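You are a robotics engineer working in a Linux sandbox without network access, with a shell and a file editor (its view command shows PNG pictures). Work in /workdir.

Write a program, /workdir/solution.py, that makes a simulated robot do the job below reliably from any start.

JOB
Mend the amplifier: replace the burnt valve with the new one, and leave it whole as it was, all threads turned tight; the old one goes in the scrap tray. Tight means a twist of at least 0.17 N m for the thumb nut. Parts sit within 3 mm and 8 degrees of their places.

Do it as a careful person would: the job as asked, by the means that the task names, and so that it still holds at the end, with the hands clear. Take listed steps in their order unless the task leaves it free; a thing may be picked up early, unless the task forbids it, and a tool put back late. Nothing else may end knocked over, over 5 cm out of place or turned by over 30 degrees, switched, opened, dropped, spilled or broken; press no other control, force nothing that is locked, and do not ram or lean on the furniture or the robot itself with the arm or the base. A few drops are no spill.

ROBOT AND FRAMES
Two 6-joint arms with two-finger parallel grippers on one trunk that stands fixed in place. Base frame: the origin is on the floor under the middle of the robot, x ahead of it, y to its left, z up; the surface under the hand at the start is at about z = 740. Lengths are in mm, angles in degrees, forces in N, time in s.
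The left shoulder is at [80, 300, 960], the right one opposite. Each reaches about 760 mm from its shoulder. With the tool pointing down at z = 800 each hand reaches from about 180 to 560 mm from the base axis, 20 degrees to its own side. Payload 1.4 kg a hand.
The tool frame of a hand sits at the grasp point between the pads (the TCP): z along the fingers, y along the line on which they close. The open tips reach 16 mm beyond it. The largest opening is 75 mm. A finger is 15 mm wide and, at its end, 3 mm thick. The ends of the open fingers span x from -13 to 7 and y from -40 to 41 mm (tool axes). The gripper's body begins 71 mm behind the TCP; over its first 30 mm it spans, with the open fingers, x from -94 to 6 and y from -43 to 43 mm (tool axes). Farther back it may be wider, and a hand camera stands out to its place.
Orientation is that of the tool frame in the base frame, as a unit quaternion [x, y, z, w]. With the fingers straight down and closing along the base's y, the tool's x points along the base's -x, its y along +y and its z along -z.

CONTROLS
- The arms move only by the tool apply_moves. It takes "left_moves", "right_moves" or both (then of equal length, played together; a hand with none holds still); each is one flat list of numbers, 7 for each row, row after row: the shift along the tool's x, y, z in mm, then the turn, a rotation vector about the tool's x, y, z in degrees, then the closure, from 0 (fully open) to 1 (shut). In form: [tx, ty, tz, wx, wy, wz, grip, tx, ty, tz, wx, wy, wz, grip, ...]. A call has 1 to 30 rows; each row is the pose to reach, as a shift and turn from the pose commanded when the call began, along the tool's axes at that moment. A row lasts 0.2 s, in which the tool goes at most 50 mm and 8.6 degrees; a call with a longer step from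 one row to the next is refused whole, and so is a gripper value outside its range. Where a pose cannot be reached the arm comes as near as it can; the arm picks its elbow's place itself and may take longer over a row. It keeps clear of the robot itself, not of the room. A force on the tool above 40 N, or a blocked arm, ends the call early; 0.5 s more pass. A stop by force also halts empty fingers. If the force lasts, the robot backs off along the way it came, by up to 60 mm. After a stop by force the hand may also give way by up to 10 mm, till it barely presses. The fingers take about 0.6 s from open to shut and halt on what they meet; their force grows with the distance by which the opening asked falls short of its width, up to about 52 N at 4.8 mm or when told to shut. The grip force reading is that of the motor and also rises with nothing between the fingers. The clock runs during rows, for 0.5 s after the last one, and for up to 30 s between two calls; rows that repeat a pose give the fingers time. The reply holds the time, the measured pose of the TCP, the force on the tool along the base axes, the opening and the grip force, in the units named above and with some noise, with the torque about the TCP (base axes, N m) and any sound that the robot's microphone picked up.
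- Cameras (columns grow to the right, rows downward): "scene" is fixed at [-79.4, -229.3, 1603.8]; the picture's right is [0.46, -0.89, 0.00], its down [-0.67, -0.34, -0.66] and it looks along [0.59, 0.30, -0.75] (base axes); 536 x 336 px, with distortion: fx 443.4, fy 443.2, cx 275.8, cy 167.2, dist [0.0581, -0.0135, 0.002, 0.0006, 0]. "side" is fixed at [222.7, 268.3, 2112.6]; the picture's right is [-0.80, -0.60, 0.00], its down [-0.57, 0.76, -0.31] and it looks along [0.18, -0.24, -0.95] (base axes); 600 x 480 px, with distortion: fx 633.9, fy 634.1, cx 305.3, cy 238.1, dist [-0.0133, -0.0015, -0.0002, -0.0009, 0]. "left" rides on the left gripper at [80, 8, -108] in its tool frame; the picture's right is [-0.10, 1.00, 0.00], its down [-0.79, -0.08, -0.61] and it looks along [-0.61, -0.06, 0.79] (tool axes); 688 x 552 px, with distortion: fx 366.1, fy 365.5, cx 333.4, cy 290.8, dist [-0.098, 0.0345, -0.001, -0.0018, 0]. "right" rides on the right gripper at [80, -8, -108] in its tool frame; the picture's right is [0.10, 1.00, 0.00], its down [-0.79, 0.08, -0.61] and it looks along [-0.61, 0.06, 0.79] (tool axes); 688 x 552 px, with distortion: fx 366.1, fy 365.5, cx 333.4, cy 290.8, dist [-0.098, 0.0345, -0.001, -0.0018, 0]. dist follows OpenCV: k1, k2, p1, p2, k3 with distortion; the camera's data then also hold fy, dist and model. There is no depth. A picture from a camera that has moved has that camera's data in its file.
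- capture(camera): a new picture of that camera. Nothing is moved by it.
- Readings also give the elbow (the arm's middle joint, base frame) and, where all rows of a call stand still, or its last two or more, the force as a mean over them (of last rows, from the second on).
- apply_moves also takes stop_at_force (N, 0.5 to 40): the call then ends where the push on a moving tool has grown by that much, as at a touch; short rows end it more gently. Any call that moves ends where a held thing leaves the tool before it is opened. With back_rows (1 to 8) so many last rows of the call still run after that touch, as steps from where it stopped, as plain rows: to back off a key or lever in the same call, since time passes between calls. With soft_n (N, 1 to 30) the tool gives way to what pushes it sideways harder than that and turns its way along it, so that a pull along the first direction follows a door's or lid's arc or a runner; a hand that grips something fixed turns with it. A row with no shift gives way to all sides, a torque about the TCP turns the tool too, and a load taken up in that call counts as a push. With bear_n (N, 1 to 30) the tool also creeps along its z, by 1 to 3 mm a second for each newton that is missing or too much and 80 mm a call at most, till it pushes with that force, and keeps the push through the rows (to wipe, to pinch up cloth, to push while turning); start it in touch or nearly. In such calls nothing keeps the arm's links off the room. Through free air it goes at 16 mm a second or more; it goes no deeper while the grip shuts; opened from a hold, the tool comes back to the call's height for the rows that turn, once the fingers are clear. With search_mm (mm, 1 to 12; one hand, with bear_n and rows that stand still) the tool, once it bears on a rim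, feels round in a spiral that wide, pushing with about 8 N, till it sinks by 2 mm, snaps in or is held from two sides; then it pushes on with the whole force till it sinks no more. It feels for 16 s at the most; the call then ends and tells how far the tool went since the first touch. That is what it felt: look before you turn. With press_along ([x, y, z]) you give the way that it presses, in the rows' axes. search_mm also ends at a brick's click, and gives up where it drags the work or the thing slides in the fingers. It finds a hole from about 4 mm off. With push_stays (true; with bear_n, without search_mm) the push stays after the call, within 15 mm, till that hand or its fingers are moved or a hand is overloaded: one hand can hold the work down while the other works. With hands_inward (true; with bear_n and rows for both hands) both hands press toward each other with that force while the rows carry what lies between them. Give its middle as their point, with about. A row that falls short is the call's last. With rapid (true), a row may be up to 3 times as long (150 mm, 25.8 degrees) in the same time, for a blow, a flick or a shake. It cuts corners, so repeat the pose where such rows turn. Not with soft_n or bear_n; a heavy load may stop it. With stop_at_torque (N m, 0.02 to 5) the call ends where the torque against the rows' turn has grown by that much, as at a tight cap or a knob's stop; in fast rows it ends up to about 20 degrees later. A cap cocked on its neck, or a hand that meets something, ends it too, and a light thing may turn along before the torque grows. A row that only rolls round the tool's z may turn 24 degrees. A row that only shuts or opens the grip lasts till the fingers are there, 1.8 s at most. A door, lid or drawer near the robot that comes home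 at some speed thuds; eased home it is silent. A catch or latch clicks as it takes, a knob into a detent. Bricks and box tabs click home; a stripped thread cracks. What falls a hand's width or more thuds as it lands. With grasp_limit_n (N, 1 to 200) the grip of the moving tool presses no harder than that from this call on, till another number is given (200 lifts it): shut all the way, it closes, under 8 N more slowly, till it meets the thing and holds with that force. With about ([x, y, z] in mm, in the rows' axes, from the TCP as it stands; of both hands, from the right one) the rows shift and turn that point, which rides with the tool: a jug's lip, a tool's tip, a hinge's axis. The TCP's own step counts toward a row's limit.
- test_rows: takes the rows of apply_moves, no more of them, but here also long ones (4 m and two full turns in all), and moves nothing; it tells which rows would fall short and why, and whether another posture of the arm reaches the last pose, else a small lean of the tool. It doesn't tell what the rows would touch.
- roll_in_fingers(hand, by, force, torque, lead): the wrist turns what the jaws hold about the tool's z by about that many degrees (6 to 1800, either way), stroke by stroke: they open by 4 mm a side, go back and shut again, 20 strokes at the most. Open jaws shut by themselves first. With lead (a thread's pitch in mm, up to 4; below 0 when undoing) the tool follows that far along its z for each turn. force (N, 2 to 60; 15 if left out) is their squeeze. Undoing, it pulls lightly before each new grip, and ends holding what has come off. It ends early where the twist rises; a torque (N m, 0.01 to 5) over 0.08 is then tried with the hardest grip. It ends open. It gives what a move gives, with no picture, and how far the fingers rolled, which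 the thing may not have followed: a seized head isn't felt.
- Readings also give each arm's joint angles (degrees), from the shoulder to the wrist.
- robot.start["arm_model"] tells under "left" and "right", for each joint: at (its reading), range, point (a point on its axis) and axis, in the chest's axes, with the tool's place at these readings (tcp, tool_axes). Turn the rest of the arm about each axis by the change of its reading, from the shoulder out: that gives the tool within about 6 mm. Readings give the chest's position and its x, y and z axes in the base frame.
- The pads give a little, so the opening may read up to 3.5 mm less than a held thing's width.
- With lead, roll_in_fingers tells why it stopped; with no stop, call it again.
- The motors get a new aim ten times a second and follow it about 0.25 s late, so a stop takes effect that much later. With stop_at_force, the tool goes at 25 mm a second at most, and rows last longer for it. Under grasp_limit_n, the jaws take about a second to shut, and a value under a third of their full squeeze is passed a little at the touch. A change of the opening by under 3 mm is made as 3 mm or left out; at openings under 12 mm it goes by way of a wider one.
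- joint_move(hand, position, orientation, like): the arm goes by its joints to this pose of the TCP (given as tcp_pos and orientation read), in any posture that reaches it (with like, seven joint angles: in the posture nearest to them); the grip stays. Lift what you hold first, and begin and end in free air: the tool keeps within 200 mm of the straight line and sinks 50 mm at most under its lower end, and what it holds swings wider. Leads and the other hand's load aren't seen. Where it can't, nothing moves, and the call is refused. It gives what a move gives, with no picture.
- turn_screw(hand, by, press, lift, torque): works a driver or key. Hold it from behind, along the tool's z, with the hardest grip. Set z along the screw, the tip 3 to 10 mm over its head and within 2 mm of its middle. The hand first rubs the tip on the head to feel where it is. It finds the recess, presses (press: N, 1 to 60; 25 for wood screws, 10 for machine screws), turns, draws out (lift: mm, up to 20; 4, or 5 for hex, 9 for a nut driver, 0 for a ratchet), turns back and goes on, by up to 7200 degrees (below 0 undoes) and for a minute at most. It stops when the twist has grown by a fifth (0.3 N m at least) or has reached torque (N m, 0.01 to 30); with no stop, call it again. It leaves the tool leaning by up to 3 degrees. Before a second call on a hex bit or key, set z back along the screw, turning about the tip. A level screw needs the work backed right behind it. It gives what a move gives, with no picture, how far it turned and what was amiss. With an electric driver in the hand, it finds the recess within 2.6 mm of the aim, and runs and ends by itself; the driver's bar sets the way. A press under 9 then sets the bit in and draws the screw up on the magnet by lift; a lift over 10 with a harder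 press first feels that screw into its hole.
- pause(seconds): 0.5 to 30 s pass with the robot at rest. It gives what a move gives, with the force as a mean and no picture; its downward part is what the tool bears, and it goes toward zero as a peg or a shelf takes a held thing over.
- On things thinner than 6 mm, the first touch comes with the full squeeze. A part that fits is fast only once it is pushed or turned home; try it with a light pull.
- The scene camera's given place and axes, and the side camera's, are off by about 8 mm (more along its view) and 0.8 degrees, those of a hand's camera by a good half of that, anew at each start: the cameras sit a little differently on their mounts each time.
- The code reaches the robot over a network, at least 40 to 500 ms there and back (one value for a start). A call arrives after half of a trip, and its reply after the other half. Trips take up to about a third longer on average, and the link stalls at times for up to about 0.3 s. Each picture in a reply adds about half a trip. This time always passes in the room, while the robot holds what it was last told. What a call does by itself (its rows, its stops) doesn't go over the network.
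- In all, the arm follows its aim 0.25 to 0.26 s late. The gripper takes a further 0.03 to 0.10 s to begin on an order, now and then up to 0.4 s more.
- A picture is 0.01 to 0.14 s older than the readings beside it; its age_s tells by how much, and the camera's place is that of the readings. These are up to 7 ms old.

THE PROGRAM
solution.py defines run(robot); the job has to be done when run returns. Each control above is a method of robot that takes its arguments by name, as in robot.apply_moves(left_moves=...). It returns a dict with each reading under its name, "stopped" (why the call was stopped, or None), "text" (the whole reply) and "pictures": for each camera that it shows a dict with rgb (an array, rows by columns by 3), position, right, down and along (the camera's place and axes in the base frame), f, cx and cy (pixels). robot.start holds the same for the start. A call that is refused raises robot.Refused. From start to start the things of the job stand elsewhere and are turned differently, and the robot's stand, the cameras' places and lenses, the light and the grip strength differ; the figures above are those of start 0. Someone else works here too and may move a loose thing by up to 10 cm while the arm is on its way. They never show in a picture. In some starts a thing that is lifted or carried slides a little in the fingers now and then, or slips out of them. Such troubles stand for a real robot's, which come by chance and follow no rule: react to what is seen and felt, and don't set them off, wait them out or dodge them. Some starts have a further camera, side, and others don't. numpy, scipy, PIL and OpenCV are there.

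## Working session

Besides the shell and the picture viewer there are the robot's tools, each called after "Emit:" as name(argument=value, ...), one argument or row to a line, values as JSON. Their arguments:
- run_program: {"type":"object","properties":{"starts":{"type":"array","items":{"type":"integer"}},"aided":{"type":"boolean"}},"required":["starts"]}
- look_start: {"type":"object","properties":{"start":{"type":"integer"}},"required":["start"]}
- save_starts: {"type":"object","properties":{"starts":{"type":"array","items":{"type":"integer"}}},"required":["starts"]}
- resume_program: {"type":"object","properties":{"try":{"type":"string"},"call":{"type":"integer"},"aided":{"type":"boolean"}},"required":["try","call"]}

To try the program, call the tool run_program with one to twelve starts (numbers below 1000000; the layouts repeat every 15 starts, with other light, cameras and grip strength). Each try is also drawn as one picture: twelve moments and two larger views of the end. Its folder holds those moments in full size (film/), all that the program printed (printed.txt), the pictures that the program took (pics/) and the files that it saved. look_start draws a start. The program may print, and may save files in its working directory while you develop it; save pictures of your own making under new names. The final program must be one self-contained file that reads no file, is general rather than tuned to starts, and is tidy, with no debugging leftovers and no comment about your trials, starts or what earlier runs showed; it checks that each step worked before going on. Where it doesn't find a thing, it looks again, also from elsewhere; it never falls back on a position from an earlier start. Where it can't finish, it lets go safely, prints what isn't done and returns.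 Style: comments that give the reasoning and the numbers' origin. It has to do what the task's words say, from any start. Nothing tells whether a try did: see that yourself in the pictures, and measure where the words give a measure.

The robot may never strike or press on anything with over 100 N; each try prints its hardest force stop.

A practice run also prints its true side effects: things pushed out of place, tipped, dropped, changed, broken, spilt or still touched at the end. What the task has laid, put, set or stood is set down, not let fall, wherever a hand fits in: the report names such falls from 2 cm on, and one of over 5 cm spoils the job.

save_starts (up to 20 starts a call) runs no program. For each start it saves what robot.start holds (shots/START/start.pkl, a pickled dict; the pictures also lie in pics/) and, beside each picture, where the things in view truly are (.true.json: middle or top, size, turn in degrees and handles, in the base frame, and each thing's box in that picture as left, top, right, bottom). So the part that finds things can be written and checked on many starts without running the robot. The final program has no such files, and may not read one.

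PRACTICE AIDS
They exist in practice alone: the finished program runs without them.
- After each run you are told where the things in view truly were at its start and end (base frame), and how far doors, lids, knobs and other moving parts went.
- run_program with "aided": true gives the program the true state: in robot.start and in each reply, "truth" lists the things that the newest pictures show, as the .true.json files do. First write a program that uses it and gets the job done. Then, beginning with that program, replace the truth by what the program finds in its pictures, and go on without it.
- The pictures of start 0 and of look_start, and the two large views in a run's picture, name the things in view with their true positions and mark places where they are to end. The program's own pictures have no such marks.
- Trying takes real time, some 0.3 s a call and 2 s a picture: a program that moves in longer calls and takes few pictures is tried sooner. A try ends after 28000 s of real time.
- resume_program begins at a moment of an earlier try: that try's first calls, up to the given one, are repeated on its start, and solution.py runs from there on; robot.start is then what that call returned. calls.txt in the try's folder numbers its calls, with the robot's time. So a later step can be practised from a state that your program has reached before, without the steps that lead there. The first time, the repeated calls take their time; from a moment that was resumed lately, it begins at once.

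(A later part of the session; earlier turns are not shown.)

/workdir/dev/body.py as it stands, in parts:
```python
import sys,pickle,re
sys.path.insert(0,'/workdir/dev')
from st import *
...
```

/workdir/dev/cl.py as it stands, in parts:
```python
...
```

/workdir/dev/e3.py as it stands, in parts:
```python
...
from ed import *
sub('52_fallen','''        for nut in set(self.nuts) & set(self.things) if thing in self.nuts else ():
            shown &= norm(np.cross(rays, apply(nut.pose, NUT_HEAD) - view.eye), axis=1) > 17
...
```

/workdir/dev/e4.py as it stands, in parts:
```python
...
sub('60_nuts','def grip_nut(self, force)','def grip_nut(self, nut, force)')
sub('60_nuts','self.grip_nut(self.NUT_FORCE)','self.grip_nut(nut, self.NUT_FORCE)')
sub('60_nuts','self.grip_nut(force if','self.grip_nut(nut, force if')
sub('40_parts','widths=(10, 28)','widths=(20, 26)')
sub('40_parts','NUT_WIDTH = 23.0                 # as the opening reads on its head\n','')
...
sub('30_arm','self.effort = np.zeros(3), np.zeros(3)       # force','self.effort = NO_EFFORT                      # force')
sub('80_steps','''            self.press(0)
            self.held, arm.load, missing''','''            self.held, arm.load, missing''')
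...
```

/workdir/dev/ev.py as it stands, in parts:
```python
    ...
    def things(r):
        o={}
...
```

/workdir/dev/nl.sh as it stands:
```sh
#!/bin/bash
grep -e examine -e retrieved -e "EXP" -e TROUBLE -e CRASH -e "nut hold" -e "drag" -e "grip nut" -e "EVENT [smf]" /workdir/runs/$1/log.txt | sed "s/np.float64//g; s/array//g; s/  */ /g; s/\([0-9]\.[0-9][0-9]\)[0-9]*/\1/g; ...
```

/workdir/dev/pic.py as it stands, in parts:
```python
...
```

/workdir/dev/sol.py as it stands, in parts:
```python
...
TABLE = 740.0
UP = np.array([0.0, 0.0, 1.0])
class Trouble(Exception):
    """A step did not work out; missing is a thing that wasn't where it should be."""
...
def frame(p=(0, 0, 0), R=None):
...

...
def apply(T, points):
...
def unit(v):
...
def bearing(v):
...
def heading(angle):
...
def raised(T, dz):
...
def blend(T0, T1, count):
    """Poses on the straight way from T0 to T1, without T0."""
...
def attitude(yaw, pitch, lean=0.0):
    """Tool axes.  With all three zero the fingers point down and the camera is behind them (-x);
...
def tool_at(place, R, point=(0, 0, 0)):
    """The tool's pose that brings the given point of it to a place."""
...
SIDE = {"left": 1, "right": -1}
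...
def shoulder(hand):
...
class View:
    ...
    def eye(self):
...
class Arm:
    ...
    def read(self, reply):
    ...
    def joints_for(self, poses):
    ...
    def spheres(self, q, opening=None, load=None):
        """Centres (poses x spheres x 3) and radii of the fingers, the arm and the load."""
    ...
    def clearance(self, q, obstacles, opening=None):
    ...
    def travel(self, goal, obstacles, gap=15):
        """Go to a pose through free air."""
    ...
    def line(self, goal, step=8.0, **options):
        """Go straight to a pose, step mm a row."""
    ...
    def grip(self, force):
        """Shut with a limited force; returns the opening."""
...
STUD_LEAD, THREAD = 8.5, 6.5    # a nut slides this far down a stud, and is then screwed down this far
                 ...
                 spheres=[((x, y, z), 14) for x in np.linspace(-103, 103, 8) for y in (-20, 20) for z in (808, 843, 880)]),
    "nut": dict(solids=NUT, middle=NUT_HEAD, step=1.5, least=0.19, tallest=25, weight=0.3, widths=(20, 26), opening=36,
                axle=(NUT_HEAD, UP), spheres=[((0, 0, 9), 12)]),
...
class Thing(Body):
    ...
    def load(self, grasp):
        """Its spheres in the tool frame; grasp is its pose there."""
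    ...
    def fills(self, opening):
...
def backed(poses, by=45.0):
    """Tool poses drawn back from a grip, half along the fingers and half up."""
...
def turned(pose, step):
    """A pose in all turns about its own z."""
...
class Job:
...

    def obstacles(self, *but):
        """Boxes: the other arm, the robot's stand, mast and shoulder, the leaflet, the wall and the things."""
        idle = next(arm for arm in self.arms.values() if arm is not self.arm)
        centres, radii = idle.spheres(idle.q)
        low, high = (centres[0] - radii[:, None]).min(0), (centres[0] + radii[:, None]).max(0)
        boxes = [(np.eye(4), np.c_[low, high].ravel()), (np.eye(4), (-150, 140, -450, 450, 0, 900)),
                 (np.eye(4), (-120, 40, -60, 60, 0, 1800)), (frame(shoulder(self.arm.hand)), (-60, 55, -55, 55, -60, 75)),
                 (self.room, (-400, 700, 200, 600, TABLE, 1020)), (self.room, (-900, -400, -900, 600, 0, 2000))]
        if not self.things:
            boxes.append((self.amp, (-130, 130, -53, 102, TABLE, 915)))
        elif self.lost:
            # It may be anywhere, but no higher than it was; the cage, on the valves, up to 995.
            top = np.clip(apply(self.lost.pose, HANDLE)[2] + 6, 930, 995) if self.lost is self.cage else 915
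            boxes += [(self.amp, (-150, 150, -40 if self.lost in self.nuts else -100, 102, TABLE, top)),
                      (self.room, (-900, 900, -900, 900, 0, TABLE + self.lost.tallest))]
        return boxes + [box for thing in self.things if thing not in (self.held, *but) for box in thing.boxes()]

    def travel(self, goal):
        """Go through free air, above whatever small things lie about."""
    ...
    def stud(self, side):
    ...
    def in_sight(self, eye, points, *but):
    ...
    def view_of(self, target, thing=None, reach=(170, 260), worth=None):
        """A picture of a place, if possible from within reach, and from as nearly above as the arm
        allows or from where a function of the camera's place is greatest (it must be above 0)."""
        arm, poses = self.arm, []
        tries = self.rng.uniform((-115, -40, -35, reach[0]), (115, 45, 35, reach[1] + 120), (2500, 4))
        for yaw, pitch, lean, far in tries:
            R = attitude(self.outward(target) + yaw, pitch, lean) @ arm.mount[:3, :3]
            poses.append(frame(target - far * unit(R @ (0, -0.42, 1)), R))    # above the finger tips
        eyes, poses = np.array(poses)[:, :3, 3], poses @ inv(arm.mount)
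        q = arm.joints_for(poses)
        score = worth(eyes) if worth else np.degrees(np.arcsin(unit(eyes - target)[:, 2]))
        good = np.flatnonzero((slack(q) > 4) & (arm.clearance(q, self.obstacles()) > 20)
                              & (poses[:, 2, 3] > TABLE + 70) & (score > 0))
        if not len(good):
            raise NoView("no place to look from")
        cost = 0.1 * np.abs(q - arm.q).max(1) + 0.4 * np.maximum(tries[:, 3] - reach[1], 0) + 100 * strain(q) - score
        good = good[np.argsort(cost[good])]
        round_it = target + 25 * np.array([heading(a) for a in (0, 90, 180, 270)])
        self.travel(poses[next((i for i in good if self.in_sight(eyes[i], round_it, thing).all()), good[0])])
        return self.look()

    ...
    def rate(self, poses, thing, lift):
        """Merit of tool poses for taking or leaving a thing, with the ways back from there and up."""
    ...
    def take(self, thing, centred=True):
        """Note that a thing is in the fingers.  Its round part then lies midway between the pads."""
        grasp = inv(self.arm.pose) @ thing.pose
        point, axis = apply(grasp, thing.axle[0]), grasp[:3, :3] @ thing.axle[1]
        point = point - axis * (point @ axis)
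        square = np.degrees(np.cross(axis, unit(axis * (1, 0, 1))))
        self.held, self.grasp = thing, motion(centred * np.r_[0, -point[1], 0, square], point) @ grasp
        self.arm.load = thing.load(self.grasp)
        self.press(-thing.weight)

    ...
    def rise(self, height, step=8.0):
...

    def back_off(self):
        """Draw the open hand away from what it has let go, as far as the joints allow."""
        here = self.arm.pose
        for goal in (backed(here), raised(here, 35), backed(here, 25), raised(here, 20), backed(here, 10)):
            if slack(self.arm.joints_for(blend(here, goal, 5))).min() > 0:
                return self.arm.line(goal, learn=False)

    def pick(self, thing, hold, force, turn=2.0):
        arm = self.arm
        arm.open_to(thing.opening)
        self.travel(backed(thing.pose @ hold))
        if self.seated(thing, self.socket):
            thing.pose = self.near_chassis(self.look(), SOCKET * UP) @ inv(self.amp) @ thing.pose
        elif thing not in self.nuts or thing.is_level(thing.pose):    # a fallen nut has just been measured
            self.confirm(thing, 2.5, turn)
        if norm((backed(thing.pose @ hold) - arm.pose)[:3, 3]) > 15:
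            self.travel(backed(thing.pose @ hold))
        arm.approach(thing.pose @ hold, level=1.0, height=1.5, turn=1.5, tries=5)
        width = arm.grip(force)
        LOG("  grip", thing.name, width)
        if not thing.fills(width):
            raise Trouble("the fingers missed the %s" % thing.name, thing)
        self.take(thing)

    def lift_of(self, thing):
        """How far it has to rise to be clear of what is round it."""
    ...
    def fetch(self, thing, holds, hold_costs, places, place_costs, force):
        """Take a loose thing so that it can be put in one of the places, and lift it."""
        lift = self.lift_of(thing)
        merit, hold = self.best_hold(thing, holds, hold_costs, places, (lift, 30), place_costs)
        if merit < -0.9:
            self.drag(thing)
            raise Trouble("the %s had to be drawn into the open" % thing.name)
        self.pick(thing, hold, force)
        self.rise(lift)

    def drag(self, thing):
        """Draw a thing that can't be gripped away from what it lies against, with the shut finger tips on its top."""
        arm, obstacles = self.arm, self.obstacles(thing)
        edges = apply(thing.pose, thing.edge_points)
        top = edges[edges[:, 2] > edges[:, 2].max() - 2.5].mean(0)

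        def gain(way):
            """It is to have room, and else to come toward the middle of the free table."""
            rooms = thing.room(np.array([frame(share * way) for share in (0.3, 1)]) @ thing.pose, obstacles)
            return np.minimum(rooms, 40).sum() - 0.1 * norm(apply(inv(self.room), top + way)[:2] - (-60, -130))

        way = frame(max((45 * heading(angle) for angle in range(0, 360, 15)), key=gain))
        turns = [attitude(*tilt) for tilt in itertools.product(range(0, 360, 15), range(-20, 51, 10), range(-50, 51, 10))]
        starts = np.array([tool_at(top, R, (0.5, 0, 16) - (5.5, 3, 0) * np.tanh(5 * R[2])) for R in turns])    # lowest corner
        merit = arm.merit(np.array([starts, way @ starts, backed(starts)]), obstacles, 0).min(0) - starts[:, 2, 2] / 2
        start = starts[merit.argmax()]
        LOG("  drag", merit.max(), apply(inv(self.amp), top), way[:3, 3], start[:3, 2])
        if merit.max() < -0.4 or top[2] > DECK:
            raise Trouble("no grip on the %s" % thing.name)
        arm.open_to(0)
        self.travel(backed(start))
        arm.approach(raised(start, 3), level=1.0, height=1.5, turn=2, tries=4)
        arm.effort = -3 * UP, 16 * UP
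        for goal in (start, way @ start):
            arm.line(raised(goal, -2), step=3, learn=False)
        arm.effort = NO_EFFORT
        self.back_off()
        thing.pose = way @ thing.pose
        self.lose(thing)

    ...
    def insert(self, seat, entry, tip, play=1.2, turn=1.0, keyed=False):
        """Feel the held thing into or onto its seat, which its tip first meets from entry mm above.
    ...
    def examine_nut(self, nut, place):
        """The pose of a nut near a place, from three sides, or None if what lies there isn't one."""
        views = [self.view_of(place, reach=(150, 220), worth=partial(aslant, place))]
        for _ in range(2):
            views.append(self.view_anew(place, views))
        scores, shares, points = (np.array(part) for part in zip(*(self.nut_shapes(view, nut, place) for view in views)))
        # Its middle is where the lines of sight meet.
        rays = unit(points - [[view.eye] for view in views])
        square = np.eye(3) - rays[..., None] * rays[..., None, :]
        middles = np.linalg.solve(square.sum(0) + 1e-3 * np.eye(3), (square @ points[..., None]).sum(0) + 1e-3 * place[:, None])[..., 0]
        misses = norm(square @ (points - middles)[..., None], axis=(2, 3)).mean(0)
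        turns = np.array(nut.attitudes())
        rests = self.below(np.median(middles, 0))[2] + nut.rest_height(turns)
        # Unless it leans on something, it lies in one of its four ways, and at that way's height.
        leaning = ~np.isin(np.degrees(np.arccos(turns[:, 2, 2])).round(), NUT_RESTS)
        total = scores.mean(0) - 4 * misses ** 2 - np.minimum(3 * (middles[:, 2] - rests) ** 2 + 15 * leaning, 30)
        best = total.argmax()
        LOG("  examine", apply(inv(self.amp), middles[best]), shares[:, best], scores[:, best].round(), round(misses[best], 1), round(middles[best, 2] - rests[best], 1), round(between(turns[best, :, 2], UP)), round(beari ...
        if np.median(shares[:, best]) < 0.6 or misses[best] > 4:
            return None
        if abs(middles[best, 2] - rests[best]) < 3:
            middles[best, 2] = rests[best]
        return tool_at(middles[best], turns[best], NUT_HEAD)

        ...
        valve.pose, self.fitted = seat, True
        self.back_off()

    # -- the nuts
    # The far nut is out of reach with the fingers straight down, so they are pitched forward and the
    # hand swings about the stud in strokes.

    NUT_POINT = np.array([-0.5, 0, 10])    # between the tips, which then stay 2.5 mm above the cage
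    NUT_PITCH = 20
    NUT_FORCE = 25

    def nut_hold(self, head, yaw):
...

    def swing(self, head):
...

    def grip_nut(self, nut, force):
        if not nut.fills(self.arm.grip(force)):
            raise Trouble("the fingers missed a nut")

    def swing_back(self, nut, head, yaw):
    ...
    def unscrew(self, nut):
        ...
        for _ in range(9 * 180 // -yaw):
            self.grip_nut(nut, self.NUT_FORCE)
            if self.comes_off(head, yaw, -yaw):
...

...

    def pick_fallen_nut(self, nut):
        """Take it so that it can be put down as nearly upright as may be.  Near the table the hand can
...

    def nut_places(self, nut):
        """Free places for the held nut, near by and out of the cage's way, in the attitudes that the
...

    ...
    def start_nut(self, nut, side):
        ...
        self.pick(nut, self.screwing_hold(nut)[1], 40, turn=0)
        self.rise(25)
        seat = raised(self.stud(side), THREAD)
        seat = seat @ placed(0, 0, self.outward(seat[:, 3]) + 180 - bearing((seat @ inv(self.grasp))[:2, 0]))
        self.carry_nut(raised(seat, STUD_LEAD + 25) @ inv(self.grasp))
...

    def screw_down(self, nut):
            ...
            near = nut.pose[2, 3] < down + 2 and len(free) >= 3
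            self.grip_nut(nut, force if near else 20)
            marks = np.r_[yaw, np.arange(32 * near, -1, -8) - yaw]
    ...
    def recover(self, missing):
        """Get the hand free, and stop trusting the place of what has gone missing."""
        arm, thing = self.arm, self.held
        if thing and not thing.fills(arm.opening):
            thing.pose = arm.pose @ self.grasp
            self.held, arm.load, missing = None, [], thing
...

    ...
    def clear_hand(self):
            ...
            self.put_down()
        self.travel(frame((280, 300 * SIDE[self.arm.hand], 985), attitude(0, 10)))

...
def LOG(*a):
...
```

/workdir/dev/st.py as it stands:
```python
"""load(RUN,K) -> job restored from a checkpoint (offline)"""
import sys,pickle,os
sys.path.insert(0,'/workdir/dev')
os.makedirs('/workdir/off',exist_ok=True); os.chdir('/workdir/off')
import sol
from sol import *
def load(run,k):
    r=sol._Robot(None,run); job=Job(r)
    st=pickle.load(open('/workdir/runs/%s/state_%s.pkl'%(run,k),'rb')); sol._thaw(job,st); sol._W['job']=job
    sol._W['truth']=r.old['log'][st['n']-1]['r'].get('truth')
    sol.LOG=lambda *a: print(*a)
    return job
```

```bash
cd /workdir; grep -n "def pick_fallen_nut" -A32 src_ctx9/60_nuts.py; grep -n "def fetch" -A12 src_ctx9/50_job.py; ls runs | tail -30; cat dev/ed.py; cat dev/lint.py
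```

```text
476:    def fetch(self, thing, holds, hold_costs, places, place_costs, force):
477-        """Take a loose thing so that it can be put in one of the places, and lift it clear of what is round it."""
478-        lift = max(885 - apply(thing.pose, thing.middle)[2], 30) if self.on_amplifier(thing) else 30
479-        merit, hold = self.best_hold(thing, holds, hold_costs, places, (lift, 30), place_costs)
480-        if merit < -0.9:
481-            raise Trouble("no grip on the %s" % thing.name)
482-        self.pick(thing, hold, force)
483-        self.rise(lift)
484-
485-    def check_grasp(self, plain=5):
486-        """See that the held thing lies in the fingers as it did.  It can only slide and turn between
487-        the pads.  One picture tells depth poorly, so a change counts only if it shows plainly."""
488-        thing, view, pose = self.held, self.look(), self.arm.pose
033_start11
034_start11
035_start1
036_start15
036_start16
036_start18
036_start19
036_start22
036_start26
037_start13
037_start14
037_start19
037_start22
037_start26
037_start27
038_start13
038_start14
038_start19
038_start22
038_start26
038_start27
039_start45
039_start46
039_start47
039_start48
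039_start49
039_start51
040_start14
041_start49
042_start0
def sub(f,a,b,n=1):
    f='/workdir/'+(f if '/' in f else 'src/'+f.removesuffix('.py')+'.py');s=open(f).read();assert s.count(a)==n,(f,a,s.count(a));open(f,'w').write(s.replace(a,b))
def cut(f,a,b,new):
    f='/workdir/'+(f if '/' in f else 'src/'+f.removesuffix('.py')+'.py');s=open(f).read();assert s.count(a)==1,(f,a,s.count(a));i=s.index(a);j=s.index(b,i+1) if b else len(s);open(f,'w').write(s[:i]+new+s[j:])
import ast,sys,builtins,glob,re,symtable
src=open(sys.argv[1]).read() if sys.argv[1:] else ''.join(open(f).read() for f in sorted(glob.glob('/workdir/src/*.py')))
t=ast.parse(src); top=symtable.symtable(src,'s','exec')
G={s.get_name() for s in top.get_symbols() if s.is_assigned() or s.is_imported() or s.is_namespace()}
used=set()
def walk(tb):
    for s in tb.get_symbols():
        n=s.get_name()
        if s.is_global() and s.is_referenced():
            used.add(n)
            if n not in G and not hasattr(builtins,n) and n not in('LOG','SHOW','TRUE'): print('undefined',n,'in',tb.get_name())
    for c in tb.get_children(): walk(c)
walk(top)
print('unused globals',G-used-{'run'})
attrs_def={n.name for n in ast.walk(t) if isinstance(n,ast.FunctionDef)}|{n.attr for n in ast.walk(t) if isinstance(n,ast.Attribute) and isinstance(n.ctx,ast.Store)}
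for c in ast.walk(t):
    if isinstance(c,ast.ClassDef):
        for b in c.body:
            if isinstance(b,ast.Assign):
                for x in ast.walk(b):
                    if isinstance(x,ast.Name) and isinstance(x.ctx,ast.Store): attrs_def.add(x.id)
loads={n.attr for n in ast.walk(t) if isinstance(n,ast.Attribute) and isinstance(n.ctx,ast.Load)}
for n in ast.walk(t):
    if isinstance(n,ast.Attribute) and isinstance(n.ctx,ast.Load) and (isinstance(n.value,ast.Name) and n.value.id in('self','arm','thing','view','valve','nut','cage','job','found') or isinstance(n.value,ast.Attribute) and n.value.attr in('arm','held','cage','new','old')) and n.attr not in attrs_def and not re.search(r'\b%s='%n.attr,src): print('attr?',n.attr,n.lineno)
print('unused attrs',attrs_def-loads-used-{'__init__','run'}-{n.id for n in ast.walk(t) if isinstance(n,ast.Name) and isinstance(n.ctx,ast.Load)})
for f in ast.walk(t):
    if isinstance(f,ast.FunctionDef):
        st={n.id for n in ast.walk(f) if isinstance(n,ast.Name) and isinstance(n.ctx,ast.Store)}|{a.arg for a in f.args.args}
        ld={n.id for n in ast.walk(f) if isinstance(n,ast.Name) and isinstance(n.ctx,ast.Load)}
        if st-ld-{'_','self'}: print('unused local',f.name,st-ld-{'_','self'})
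print('long lines',[i+1 for i,l in enumerate(src.split('\n')) if len(l)>130 and 'LOG(' not in l])
```

```bash
cd /workdir; for r in 040_start13 040_start14 040_start19 040_start49 041_start13 041_start14 041_start19 041_start49; do [ -d runs/$r ] && echo "== $r" && W=130 dev/nl.sh $r | grep -e "EXP" -e TROUBLE -e drag -e "nut hold" | head -40; done | cut -c1-130 | head -120
```

```text
== 040_start14
[141 0s] EXP parked off [ 0.3 -1. 0.6] z 747 tilt 0/0.9 yaw -31/-59
[152 405s] EXP drops [-21.01 -74.29 886.03] 10.75
[163 430s] nut hold 0.89 [0.00] [ 0.47 -0.47 -0.74] [ 0.47 -0.47 -0.74] 231
[192 485s] EXP parked off [ 1.5 -0.3 -0. ] z 747 tilt 0/0.0 yaw -77/0
[204 512s] EXP drops [ 64.41 -68.77 854.9 ] 26.9
[214 539s] nut hold -59.26 [2.80] [ 0. 0. -1.] [-0. 0. 1.] 4
[214 539s] drag 0.46 [ 15.88 -54.52 753.8 ] [-31.82 31.82 0. ] [ 0.54 -0.54 -0.64]
[233 584s] nut hold -9.0 [2.80] [-0.9 0.43 0. ] [-0. 0. 1.] 0
[233 584s] drag 0.01 [ 15.33 -51.89 751.99] [-31.82 31.82 0. ] [ 0.85 -0.19 -0.49]
[253 632s] nut hold 0.57 [2.02] [ 0. -0.5 -0.87] [-0. -0.5 0.87] 165
[269 662s] TROUBLE the arm stopped: out of reach ['park_nut', 'put_down', 'set_down', 'back_off', 'line', 'follow', 'run_joints', 
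[273 666s] TROUBLE the arm stopped: out of reach ['recover', 'back_off', 'line', 'follow', 'run_joints', 'send']
[277 670s] TROUBLE the arm stopped: out of reach ['recover', 'back_off', 'line', 'follow', 'run_joints', 'send']
[281 674s] TROUBLE the arm stopped: out of reach ['recover', 'back_off', 'line', 'follow', 'run_joints', 'send']
[285 679s] TROUBLE the arm stopped: out of reach ['recover', 'back_off', 'line', 'follow', 'run_joints', 'send']
[289 683s] TROUBLE the arm stopped: out of reach ['recover', 'back_off', 'line', 'follow', 'run_joints', 'send']
== 041_start49
[159 0s] EXP parked off [ 0. 0.6 -0.9] z 747 tilt 0/0.4 yaw -87/-74
[176 405s] EXP drops [-55.39 -78.07 868.58] 7.91
[187 425s] nut hold 0.42 [2.02] [ 0.25 0.43 -0.87] [-0.25 0.43 0.87] 209
[216 482s] nut hold 0.55 [0.82] [ 0.22 0.13 -0.97] [ 0.97 0.26 -0. ] 185
[244 532s] nut hold 0.38 [-0.13] [-0.03 -0.36 -0.93] [ 0.41 0. -0.91] 290
[274 581s] EXP parked off [ 0.5 -0.3 0. ] z 747 tilt 0/0.0 yaw 154/0
[285 602s] EXP drops [-99.44 -58.46 882.39] 8.78
[299 632s] nut hold 0.41 [2.02] [ 0.25 0.43 -0.87] [-0.25 0.43 0.87] 191
[324 676s] EXP parked off [-0.1 -0.2 0. ] z 747 tilt 0/0.0 yaw 146/0
[336 702s] EXP drops [-90.04 -58.25 837.73] 23.29
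[349 727s] nut hold -9.0 [2.80] [0.52 0.48 0.71] [-0. 0. 1.] 0
[349 727s] drag 1.27 [-137.12 -49.77 761.81] [-38.97 -22.5 0. ] [ 0.63 0.17 -0.75]
[370 774s] nut hold -9.0 [2.80] [-0. 0. 1.] [-0. 0. 1.] 0
[370 774s] drag 1.3 [-135.76 -53.81 753.72] [-38.97 -22.5 0. ] [ 0.52 -0.04 -0.85]
[388 813s] nut hold -9.0 [2.80] [-0. 0. 1.] [-0. 0. 1.] 0
[388 813s] drag 1.3 [-135.61 -53.11 753.72] [-38.97 -22.5 0. ] [ 0.66 -0. -0.75]
[411 860s] nut hold 0.61 [-0.04] [ 0.7 0.13 -0.71] [ 0. 0. -1.] 51
[439 909s] EXP parked off [ 0.7 -0.5 0. ] z 747 tilt 0/0.0 yaw 27/0
[451 931s] EXP drops [-79.91 -68.13 801.99] 46.27
[464 962s] nut hold -9.0 [2.80] [0.66 0.26 0.71] [-0. 0. 1.] 0
[464 962s] drag 1.3 [-81.34 -53.74 761.81] [-45. 0. 0.] [ 0.54 0.21 -0.81]
[483 1003s] nut hold -9.0 [2.80] [0.66 0.26 0.71] [-0. 0. 1.] 0
[483 1003s] drag 1.32 [-81.26 -54.54 761.81] [-45. 0. 0.] [ 0.54 0.21 -0.81]
[502 1046s] nut hold -9.0 [2.80] [0.66 0.26 0.71] [-0. 0. 1.] 0
[502 1046s] drag 1.31 [-81.62 -54.24 761.81] [-45. 0. 0.] [ 0.54 0.21 -0.81]
[523 1088s] nut hold -9.0 [2.80] [0.66 0.26 0.71] [-0. 0. 1.] 0
[523 1088s] drag 1.32 [-81.42 -54.42 761.81] [-45. 0. 0.] [ 0.54 0.21 -0.81]
[542 1129s] nut hold -9.0 [2.80] [0.66 0.26 0.71] [-0. 0. 1.] 0
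[542 1129s] drag 1.31 [-81.38 -54.11 761.81] [-45. 0. 0.] [ 0.54 0.21 -0.81]
[561 1166s] nut hold -9.0 [2.80] [0.66 0.26 0.71] [-0. 0. 1.] 0
[561 1166s] drag 1.32 [-81.65 -54.65 761.81] [-45. 0. 0.] [ 0.54 0.21 -0.81]
[582 1208s] nut hold -9.0 [2.80] [0.66 0.26 0.71] [-0. 0. 1.] 0
[582 1208s] drag 1.32 [-81.91 -54.69 761.81] [-45. 0. 0.] [ 0.52 -0.04 -0.85]
[590 1228s] TROUBLE a nut can't be stood up ['park_nut']
[603 1249s] nut hold 0.38 [-0.15] [ 0.7 -0.13 -0.71] [ 0. 0. -1.] 43
[633 1301s] EXP parked off [-0.2 -0.2 0. ] z 747 tilt 0/0.0 yaw 147/0
[645 1327s] EXP drops [ -9.89 -79.39 850.27] 15.63
[654 1342s] EXP parked off [ 0.9 -0.7 0. ] z 747 tilt 0/0.0 yaw -69/0
[666 1364s] EXP drops [-19.15 -96.17 893.43] 4.2
[678 1389s] nut hold 0.89 [-0.00] [ 0.59 0. -0.81] [ 0.59 0. -0.81] 333
```

```bash
cd /workdir; cp -r src src_ctx10; python3 - <<'E'
import sys;sys.path.insert(0,'/workdir/dev');from ed import *
cut('50_job','    def drag(self, thing):','    def check_grasp','')
sub('50_job','''            self.drag(thing)
            raise Trouble("the %s had to be drawn into the open" % thing.name)
''','''            raise Trouble("no grip on the %s" % thing.name, thing)
''')
cut('50_job','    def obstacles(self, *but):','        if not self.things:\n            boxes.append','''    def own_body(self):
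        """Boxes: the robot's stand, mast and shoulder, with the 30 mm that its controls keep from them."""
        return [(np.eye(4), (-150, 173, -480, 480, 0, 927)), (np.eye(4), (-120, 60, -80, 80, 0, 1800)),
                (frame(shoulder(self.arm.hand)), (-60, 92, -87, 87, -60, 102))]

    def obstacles(self, *but):
        """Boxes: the robot with its other arm, the leaflet, the wall and the things."""
        idle = next(arm for arm in self.arms.values() if arm is not self.arm)
        centres, radii = idle.spheres(idle.q)
        low, high = (centres[0] - radii[:, None]).min(0), (centres[0] + radii[:, None]).max(0)
        boxes = self.own_body() + [(np.eye(4), np.c_[low, high].ravel()), (self.room, (-400, 700, 200, 600, TABLE, 1020)),
                                   (self.room, (-900, -400, -900, 600, 0, 2000))]
''')
cut('50_job','    def back_off(self):','    def pick(self','''    def back_off(self):
        """Draw the open hand away from what it has let go, as far as the joints and the robot's body allow."""
        arm, here = self.arm, self.arm.pose
        for goal in (backed(here), raised(here, 35), backed(here, 25), raised(here, 20), backed(here, 10)):
            gaps = arm.clearance(arm.joints_for([here, *blend(here, goal, 5)]), self.own_body())
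            if gaps[1:].min() > np.clip(gaps[0], -90, 0) - 1:
                return arm.line(goal, learn=False)

''')
sub('50_job','''        round_it = target + 25 * np.array([heading(a) for a in (0, 90, 180, 270)])
        self.travel(poses[next((i for i in good if self.in_sight(eyes[i], round_it, thing).all()), good[0])])
''','''        round_it = target + np.array([far * heading(angle) for far in (6, 25) for angle in (0, 90, 180, 270)])
        self.travel(poses[max(good[:250], key=lambda i: self.in_sight(eyes[i], round_it, thing).sum())])
''')
sub('50_job','''        square = np.degrees(np.cross(axis, unit(axis * (1, 0, 1))))
''','''        square = np.degrees(np.cross(axis, unit(axis * (1, 0, 1)))) * (abs(axis[1]) < 0.4)
''')
sub('40_parts','widths=(20, 26)','widths=(10, 28)')
sub('60_nuts','''    def grip_nut(self, nut, force):
        if not nut.fills(self.arm.grip(force)):
            raise Trouble("the fingers missed a nut")
''','''    def grip_nut(self, force):
        """Its head is 23.7 mm wide, and the pads give a little."""
        if not 20 < self.arm.grip(force) < 26:
            raise Trouble("the fingers aren't on a nut's rim")
''')
sub('60_nuts','self.grip_nut(nut, self.NUT_FORCE)','self.grip_nut(self.NUT_FORCE)')
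sub('60_nuts','self.grip_nut(nut, force if near else 20)','self.grip_nut(force if near else 20)')
sub('60_nuts','''        self.rise(25)
        seat = raised(self.stud(side), THREAD)''','''        self.rise(25)
        self.grip_nut(40)
        seat = raised(self.stud(side), THREAD)''')
cut('60_nuts','    def pick_fallen_nut(self, nut):','    def nut_places','''    def righting_holds(self):
        """Grips across a nut's rim, and their costs: it is to be put down as nearly upright as may be.  Near the
        table the hand can only pitch from -30 to 48 degrees, so from its head it gets onto its hub by way of its rim."""
        grips = list(itertools.product(range(-180, 180, 6), self.TIP_POINTS, (10.5, 7.5)))
        holds = turned(np.eye(4), 15) @ [[tool_at(height * UP, attitude(0, pitch), point)] for pitch, point, height in grips]
        costs = [max(-30 - pitch, pitch - 48, 0) / 60 + abs(pitch - 10) / 400 + point[2] / 30 - height / 60
                 for pitch, point, height in grips]
        return holds.reshape(-1, 4, 4), np.repeat(costs, holds.shape[1])

    def wall_holds(self, nut):
        """Grips on a nut whichever way it lies.  Against the chassis only those fit that are square to it."""
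        middle, square = apply(nut.pose, (0, 0, 8)), bearing(self.amp[:2, 0])
        tilts = np.array(list(itertools.product(range(0, 360, 10), (-30, -15, 0, 15, 30, 37, 43, 47, 51), (-24, -12, 0, 12, 24))))
        holds = [tool_at(middle, attitude(square + yaw, pitch, lean), point) for yaw, pitch, lean in tilts for point in self.TIP_POINTS]
        return inv(nut.pose) @ holds, np.repeat(np.abs(tilts[:, 2]) / 200, len(self.TIP_POINTS))

    def pick_fallen_nut(self, nut):
        for holds, costs in (self.righting_holds(), self.wall_holds(nut)):
            merit = self.rate(nut.pose @ holds, nut, self.lift_of(nut))
            best = (merit - 3 * costs - 20 * (merit < 0) - 50 * (merit < -1.5)).argmax()
            LOG("  nut hold", merit[best], costs[best], (nut.pose @ holds[best])[:3, 2], holds[best][:3, 2], (merit > -0.9).sum())
            if merit[best] > 0:
                break
        if merit[best] < -1.5:
            raise Trouble("no grip on a nut", nut)
        self.pick(nut, holds[best], 35)
        self.rise(self.lift_of(nut))

''')
sub('60_nuts','''    NUT_PITCH = 20
''','''    TIP_POINTS = NUT_POINT, (3, 0, 13), (-2, 0, 13)    # for a nut that lies low: also the tips' corners
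    NUT_PITCH = 20
''')
sub('52_fallen','''        total = scores.mean(0) - 4 * misses ** 2 - np.minimum(3 * (middles[:, 2] - rests) ** 2 + 15 * leaning, 30)
''','''        aloft = middles[:, 2] - rests
        total = scores.mean(0) - 4 * misses ** 2 - np.minimum(3 * aloft ** 2 + 15 * leaning, 30 + 200 * (aloft < 0))
''')
sub('52_fallen','''misses[best] > 4:
            return None
        if abs(middles[best, 2] - rests[best]) < 3:''','''misses[best] > 4:
            return None
        if aloft[best] < 3:''')
sub('80_steps','frame((280, 300 * SIDE[self.arm.hand], 985), attitude(0, 10))','frame((310, 300 * SIDE[self.arm.hand], 975), attitude(0, 10))')
E
python3 dev/lint.py; grep -n "" runs/039_start49/log.txt | grep -e "EXP" -e TROUBLE -e retrieved | cut -c1-200 | head -30; ls runs/039_start49/state_r*
```

```text
unused globals set()
attr? __dict__ 935
attr? append 1607
unused attrs {'residuals'}
unused local not_wood {'light'}
long lines [912, 914, 918, 1002, 1004, 1212, 1690, 1850, 2239, 2267, 2375, 2544]
96:[159 376s] EXP will drop after 120.71
125:[217 574s] EXP drops nut [-189.24  -53.41  913.86]
127:[220 578s] EXP fell [(array([-185., -121.,  750.]), 46), (array([208., -53., 747.]), 0)]
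128:[220 578s] TROUBLE dropped on purpose ['remove_nut', 'park_nut', 'put_down', 'set_down', 'travel', 'travel', 'run_joints', '_dropping_send']
147:[228 593s]   retrieved nut [-185.86 -121.35  750.82] off [ 2.8 -0.5 -3.3] z 750 tilt 46/135.3 yaw -147/-179
149:[230 599s] TROUBLE no grip on the nut ['remove_nut', 'park_nut', 'fetch']
151:[235 605s] TROUBLE no grip on the nut ['remove_nut', 'park_nut', 'fetch']
153:[240 611s] TROUBLE no grip on the nut ['remove_nut', 'park_nut', 'fetch']
155:[240 611s] EXP will drop after 302.03
163:[254 639s] EXP drops cage [  23.38 -155.63  986.41]
166:[257 643s] EXP fell [(array([  27., -244.,  771.]), 90)]
167:[257 643s] TROUBLE dropped on purpose ['park_cage', 'line', 'follow', 'run_joints', '_dropping_send']
183:[264 662s] TROUBLE the arm stopped: out of reach ['regain', '_marked_retrieve', 'retrieve', 'look_for', 'view_of', 'travel', 'travel', 'run_joints', '_dropping_send', 'send']
219:[276 705s]   retrieved cage [  11.63 -224.76  818.19] off [-19.3 -15.7 -27.2] z 771 tilt 90/0.7 yaw -93/-92
239:[301 753s] EXP will drop after 153.67
253:[318 784s] EXP drops new valve [-97.62 -71.56 870.84]
256:[321 787s] EXP fell [(array([ -31., -103.,  755.]), 92)]
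257:[321 787s] TROUBLE dropped on purpose ['fit_valve', 'travel', 'travel', 'run_joints', '_dropping_send']
258:[323 790s] TROUBLE the fingers are empty ['recover', 'rise', 'line', 'follow', 'run_joints', '_dropping_send', 'send']
280:[331 816s]   retrieved new valve [ -29.8  -104.13  756.08] off [ 1.1  1.2 -1.1] z 755 tilt 92/90.4 yaw 22/110
302:[366 871s] TROUBLE the arm stopped: stopped in row 5 (left hand): the held thing left the tool; the commanded pose is now the measured one ['fit_valve', 'stand_valve', 'travel', 'travel', 'run_joi
325:[374 890s]   retrieved new valve [-254.18 -135.52  755.93] off [-0.5 -0.2 -0.9] z 755 tilt 92/89.9 yaw 75/-15
364:[470 1040s] TROUBLE the new valve doesn't go in ['fit_valve', 'stand_valve', 'insert']
452:[638 1317s] TROUBLE no grip on the nut ['<lambda>', 'park_nut', 'fetch']
454:[643 1323s] TROUBLE no grip on the nut ['<lambda>', 'park_nut', 'fetch']
456:[648 1329s] TROUBLE no grip on the nut ['<lambda>', 'park_nut', 'fetch']
458:[653 1335s] TROUBLE no grip on the nut ['<lambda>', 'park_nut', 'fetch']
464:[664 1353s] TROUBLE the cage is not where it should be ['replace_cage', 'lower_cage', 'pick', 'confirm']
480:[670 1376s] TROUBLE the arm stopped: out of reach ['regain', '_marked_retrieve', 'retrieve', 'look_for', 'view_of', 'travel', 'travel', 'run_joints', '_dropping_send', 'send']
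496:[677 1397s] TROUBLE the arm stopped: out of reach ['regain', '_marked_retrieve', 'retrieve', 'look_for', 'view_of', 'travel', 'travel', 'run_joints', '_dropping_send', 'send']
runs/039_start49/state_r224.pkl
runs/039_start49/state_r261.pkl
runs/039_start49/state_r268.pkl
runs/039_start49/state_r326.pkl
runs/039_start49/state_r370.pkl
runs/039_start49/state_r667.pkl
runs/039_start49/state_r674.pkl
runs/039_start49/state_r681.pkl
runs/039_start49/state_r688.pkl
runs/039_start49/state_r695.pkl
```

```bash
cd /workdir; python3 - <<'E'
import sys;sys.path.insert(0,'/workdir/dev');from ed import *
cut('60_nuts','    def pick_fallen_nut(self, nut):','    def nut_places','''    def pick_fallen_nut(self, nut):
        holds, costs = map(np.concatenate, zip(self.righting_holds(), self.wall_holds(nut)))
        merit = self.rate(nut.pose @ holds, nut, self.lift_of(nut))
        best = np.where(merit > -1.5, merit / 3 - costs + 8 * np.minimum(merit, 0), -99).argmax()
        LOG("  nut hold", merit[best], costs[best], (nut.pose @ holds[best])[:3, 2], holds[best][:3, 2], (merit > -0.9).sum())
        if merit[best] < -1.5:
            raise Trouble("no grip on a nut", nut)
        self.pick(nut, holds[best], 35)
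        self.rise(self.lift_of(nut))

''')
sub('60_nuts','np.repeat(np.abs(tilts[:, 2]) / 200, len(self.TIP_POINTS))','np.repeat(4 + np.abs(tilts[:, 2]) / 200, len(self.TIP_POINTS))')
sub('60_nuts','''        """Grips on a nut whichever way it lies.  Against the chassis only those fit that are square to it."""''','''        """Grips that just get a nut into the open, whichever way it lies.  Against the chassis only those
        fit that are square to it."""''')
sub('80_steps','''        arm, thing = self.arm, self.held
        if thing and not''','''        arm, thing = self.arm, self.held
        arm.read(self.robot.pause(seconds=1.5))    # till the fingers, and what has left them, are at rest
        if thing and not''')
E
python3 build.py; grep -n "" runs/039_start49/log.txt | sed -n 184,220p | cut -c1-170; cd dev; python3 pic.py 039_start49 273 2>&1 | tail -2;  python3 cl.py 039_start49 268-277 | cut -c1-150
```

```text
184:[270 672s]    weigh [  32. -209.  821.] 0 True 0.3 0.8
185:[270 672s]    weigh [   7. -229.  820.] 0 True 0.24 0.68
186:[270 672s]    weigh [  80. -211.  822.] 0 True 0.2 0.68
187:[270 672s]    weigh [ -33. -226.  821.] 1 True 0.26 0.55
188:[270 672s]    weigh [  80. -211.  822.] 0 True 0.2 0.68
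189:[270 672s]    weigh [  21. -242.  814.] 35 False 0.13 0.68
190:[270 672s]    weigh [  32. -208.  821.] 29 False 0.22 0.77
191:[270 672s]    weigh [  -1. -242.  816.] 30 False 0.15 0.68
192:[270 672s]    weigh [  55. -209.  816.] 30 False 0.21 0.74
193:[270 672s]    weigh [  30. -250.  820.] 33 False 0.06 0.67
194:[270 672s]    weigh [  68. -262.  774.] 95 False 0.22 0.6
195:[270 672s]    weigh [   0. -219.  819.] 43 False 0.12 0.67
196:[270 672s]    weigh [  38. -242.  817.] 28 False 0.15 0.76
197:[270 672s]    weigh [  0.  -0. 885.] 1 True 0.02 0.06
198:[272 689s]    weigh [  29. -209.  818.] 1 True 0.07 0.4
199:[274 692s]    weigh [  14. -226.  822.] 1 True 0.27 0.65
200:[274 692s]    weigh [   7. -204.  823.] 1 True 0.34 0.74
201:[274 692s]    weigh [  -1. -204.  823.] 1 True 0.3 0.73
202:[274 692s]    weigh [   7. -204.  823.] 1 True 0.34 0.73
203:[274 692s]    weigh [  14. -225.  822.] 1 True 0.26 0.65
204:[274 692s]    weigh [   7. -265.  772.] 107 False 0.27 0.69
205:[274 692s]    weigh [  29. -253.  773.] 134 False 0.36 0.74
206:[274 692s]    weigh [  30. -266.  773.] 105 False 0.35 0.76
207:[274 692s]    weigh [  14. -206.  819.] 43 False 0.13 0.63
208:[274 692s]    weigh [  14. -225.  823.] 6 False 0.25 0.63
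209:[274 692s]    weigh [  14. -206.  818.] 43 False 0.12 0.63
210:[274 692s]    weigh [  21. -260.  766.] 94 False 0.14 0.81
211:[274 692s]    weigh [  31. -207.  817.] 44 False 0.13 0.76
212:[274 692s]    weigh [  1.   0. 885.] 1 True 0.03 0.13
213:[276 705s]    weigh [   4. -205.  819.] 2 True 0.13 0.44
214:[276 705s]    weigh [   4. -205.  820.] 2 True 0.13 0.44
215:[276 705s]    weigh [  29. -252.  773.] 134 False 0.06 0.58
216:[276 705s]    weigh [  30. -265.  772.] 105 False 0.17 0.57
217:[276 705s]    weigh [   0. -204.  824.] 1 True 0.07 0.41
218:[276 705s]    weigh [  12. -225.  818.] 1 True 0.28 0.53
219:[276 705s]   retrieved cage [  11.63 -224.76  818.19] off [-19.3 -15.7 -27.2] z 771 tilt 90/0.7 yaw -93/-92
220:[276 705s] STEP 7 scrapping the burnt valve call 276 real 388.37
           ~~~~~~~~~~~~~~~~~~~~~~~~~~~~~~~~~~~~~~~~~~~~~~~~~~~^^^
IndexError: list index out of range
268 apply 8 [  1.3 -14.9 -46.8   0.4   1.1   0.3   0.5] p [191.2 302.3 962.6] F [ 1.4 -2.3 -3.1] 36.1 [-46 -46   0 142  71  64  30] 
269 apply 27 [ 102.5 -105.4  119.2   19.5  -36.4 -166.6    0.5] p [297.1 161.8 916.9] F [-0.9  2.4 -1.1] 36.1 [ 47   7   0 115  61 104 -65] 
270 capture
271 apply 10 [  2.7 -76.1   1.9 -12.5 -24.3 -44.7   0.5] p [237.4 188.9 914.6] F [ 0.1 -2.1  2.6] 36.1 [ 42 -28   0 142  42  95 -30] 
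272 capture
273 apply 11 [16.6 93.7  4.7 16.4 22.6 51.5  0.5] p [313.6 235.3 923.1] F [-4.4  1.4 -2.1] 36.1 [ 31  -3   0 124  58 102 -88] 
274 capture
275 apply 8 [-75.5 -73.7   0.  -25.9  -9.2 -20.6   0.5] p [216.8 210.2 909.4] F [ 0.5 -1.3  1.2] 36.1 [ 57 -38   0 152  45 108 -49] 
276 capture
277 apply 18 [233.4 234.8 167.   31.5  20.   -8.8   0.5] p [546.1 379.1 876.6] F [-10.4   0.7  -1.3] 36.1 [  1  56   0  51  74 106 -87] 
```

```bash
cd /workdir/dev; cat nutdata.py; cat > t_c1.py <<'E'
import pickle,cv2,numpy as np
L=pickle.load(open('/workdir/runs/039_start49/log.pkl','rb'))['log']
ims=[list(L[n-1]['r']['pictures'].values())[0]['rgb'][...,::-1] for n in (270,272,274,276)]
im=np.vstack([np.hstack(ims[:2]),np.hstack(ims[2:])])
cv2.imwrite('/workdir/v/a.png',cv2.resize(im,None,fx=.75,fy=.75,interpolation=cv2.INTER_AREA))
E
python3 t_c1.py
```

```text
from st import *
S=[('039_start49',(226,228),(-185,-121,750),46),('039_start47',(161,163),(-91,-48,752),90),('039_start45',(164,168),(184,-201,752),90),('039_start46',(247,249),(-152,-104,750),0),('039_start51',(429,431),(-86,-103,750),0),('038_start14',(423,425),(-162,-166,750),0),('038_start22',(402,404),(28,-134,750),0)]
_L={}
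def view(run,n):
    if run not in _L: _L.clear();_L[run]=pickle.load(open(f'/workdir/runs/{run}/log.pkl','rb'))['log']
    job=load(run,'c%d'%(n-1));arm=job.arm
    class R: capture=lambda s,camera:_L[run][n-1]['r']
    arm.robot=R();return job,arm.look()
```

View /workdir/v/a.png

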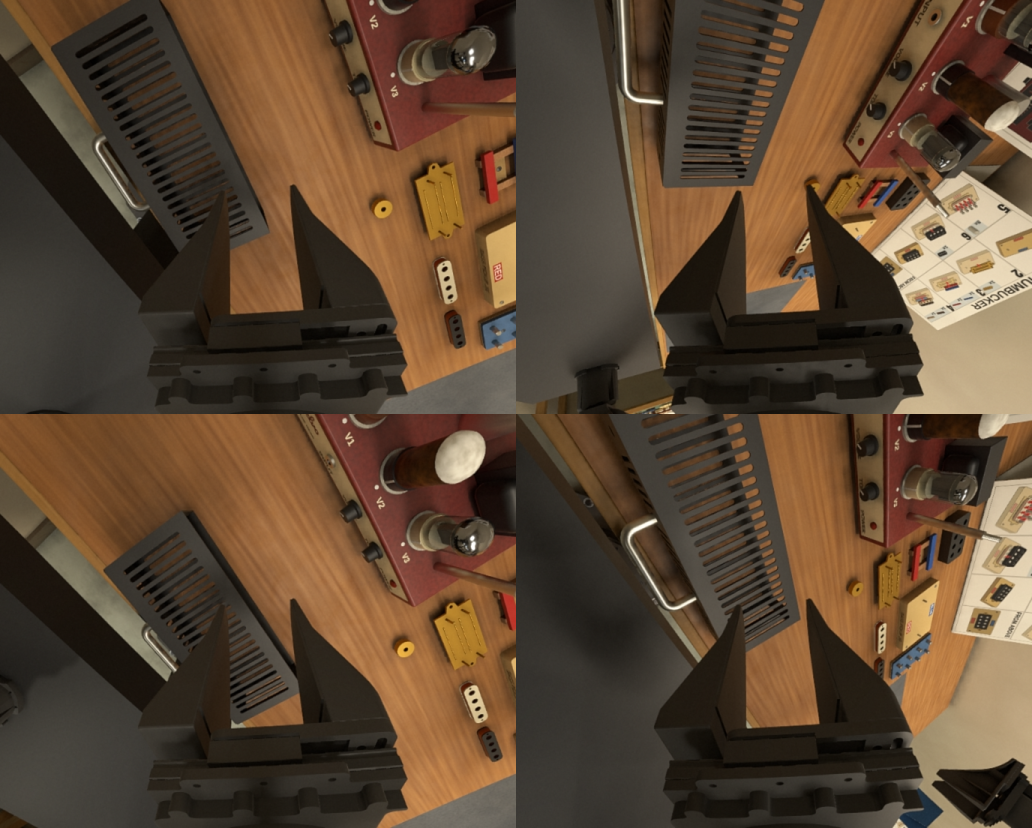

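```bash
cd /workdir; python3 dev/lint.py; python3 build.py off 038_start13 0 2>&1 | tail -3; tail -3 off/log.txt | cut -c1-200; python3 build.py
```

```text
unused globals set()
attr? __dict__ 935
attr? append 1607
unused attrs {'residuals'}
unused local not_wood {'light'}
long lines [912, 914, 918, 1002, 1004, 1212, 1690, 1850, 2240, 2266, 2374, 2544]
[45 97s] replay differs capture apply_moves
[45 97s] replay ends
[45 97s] real time 25.52
```

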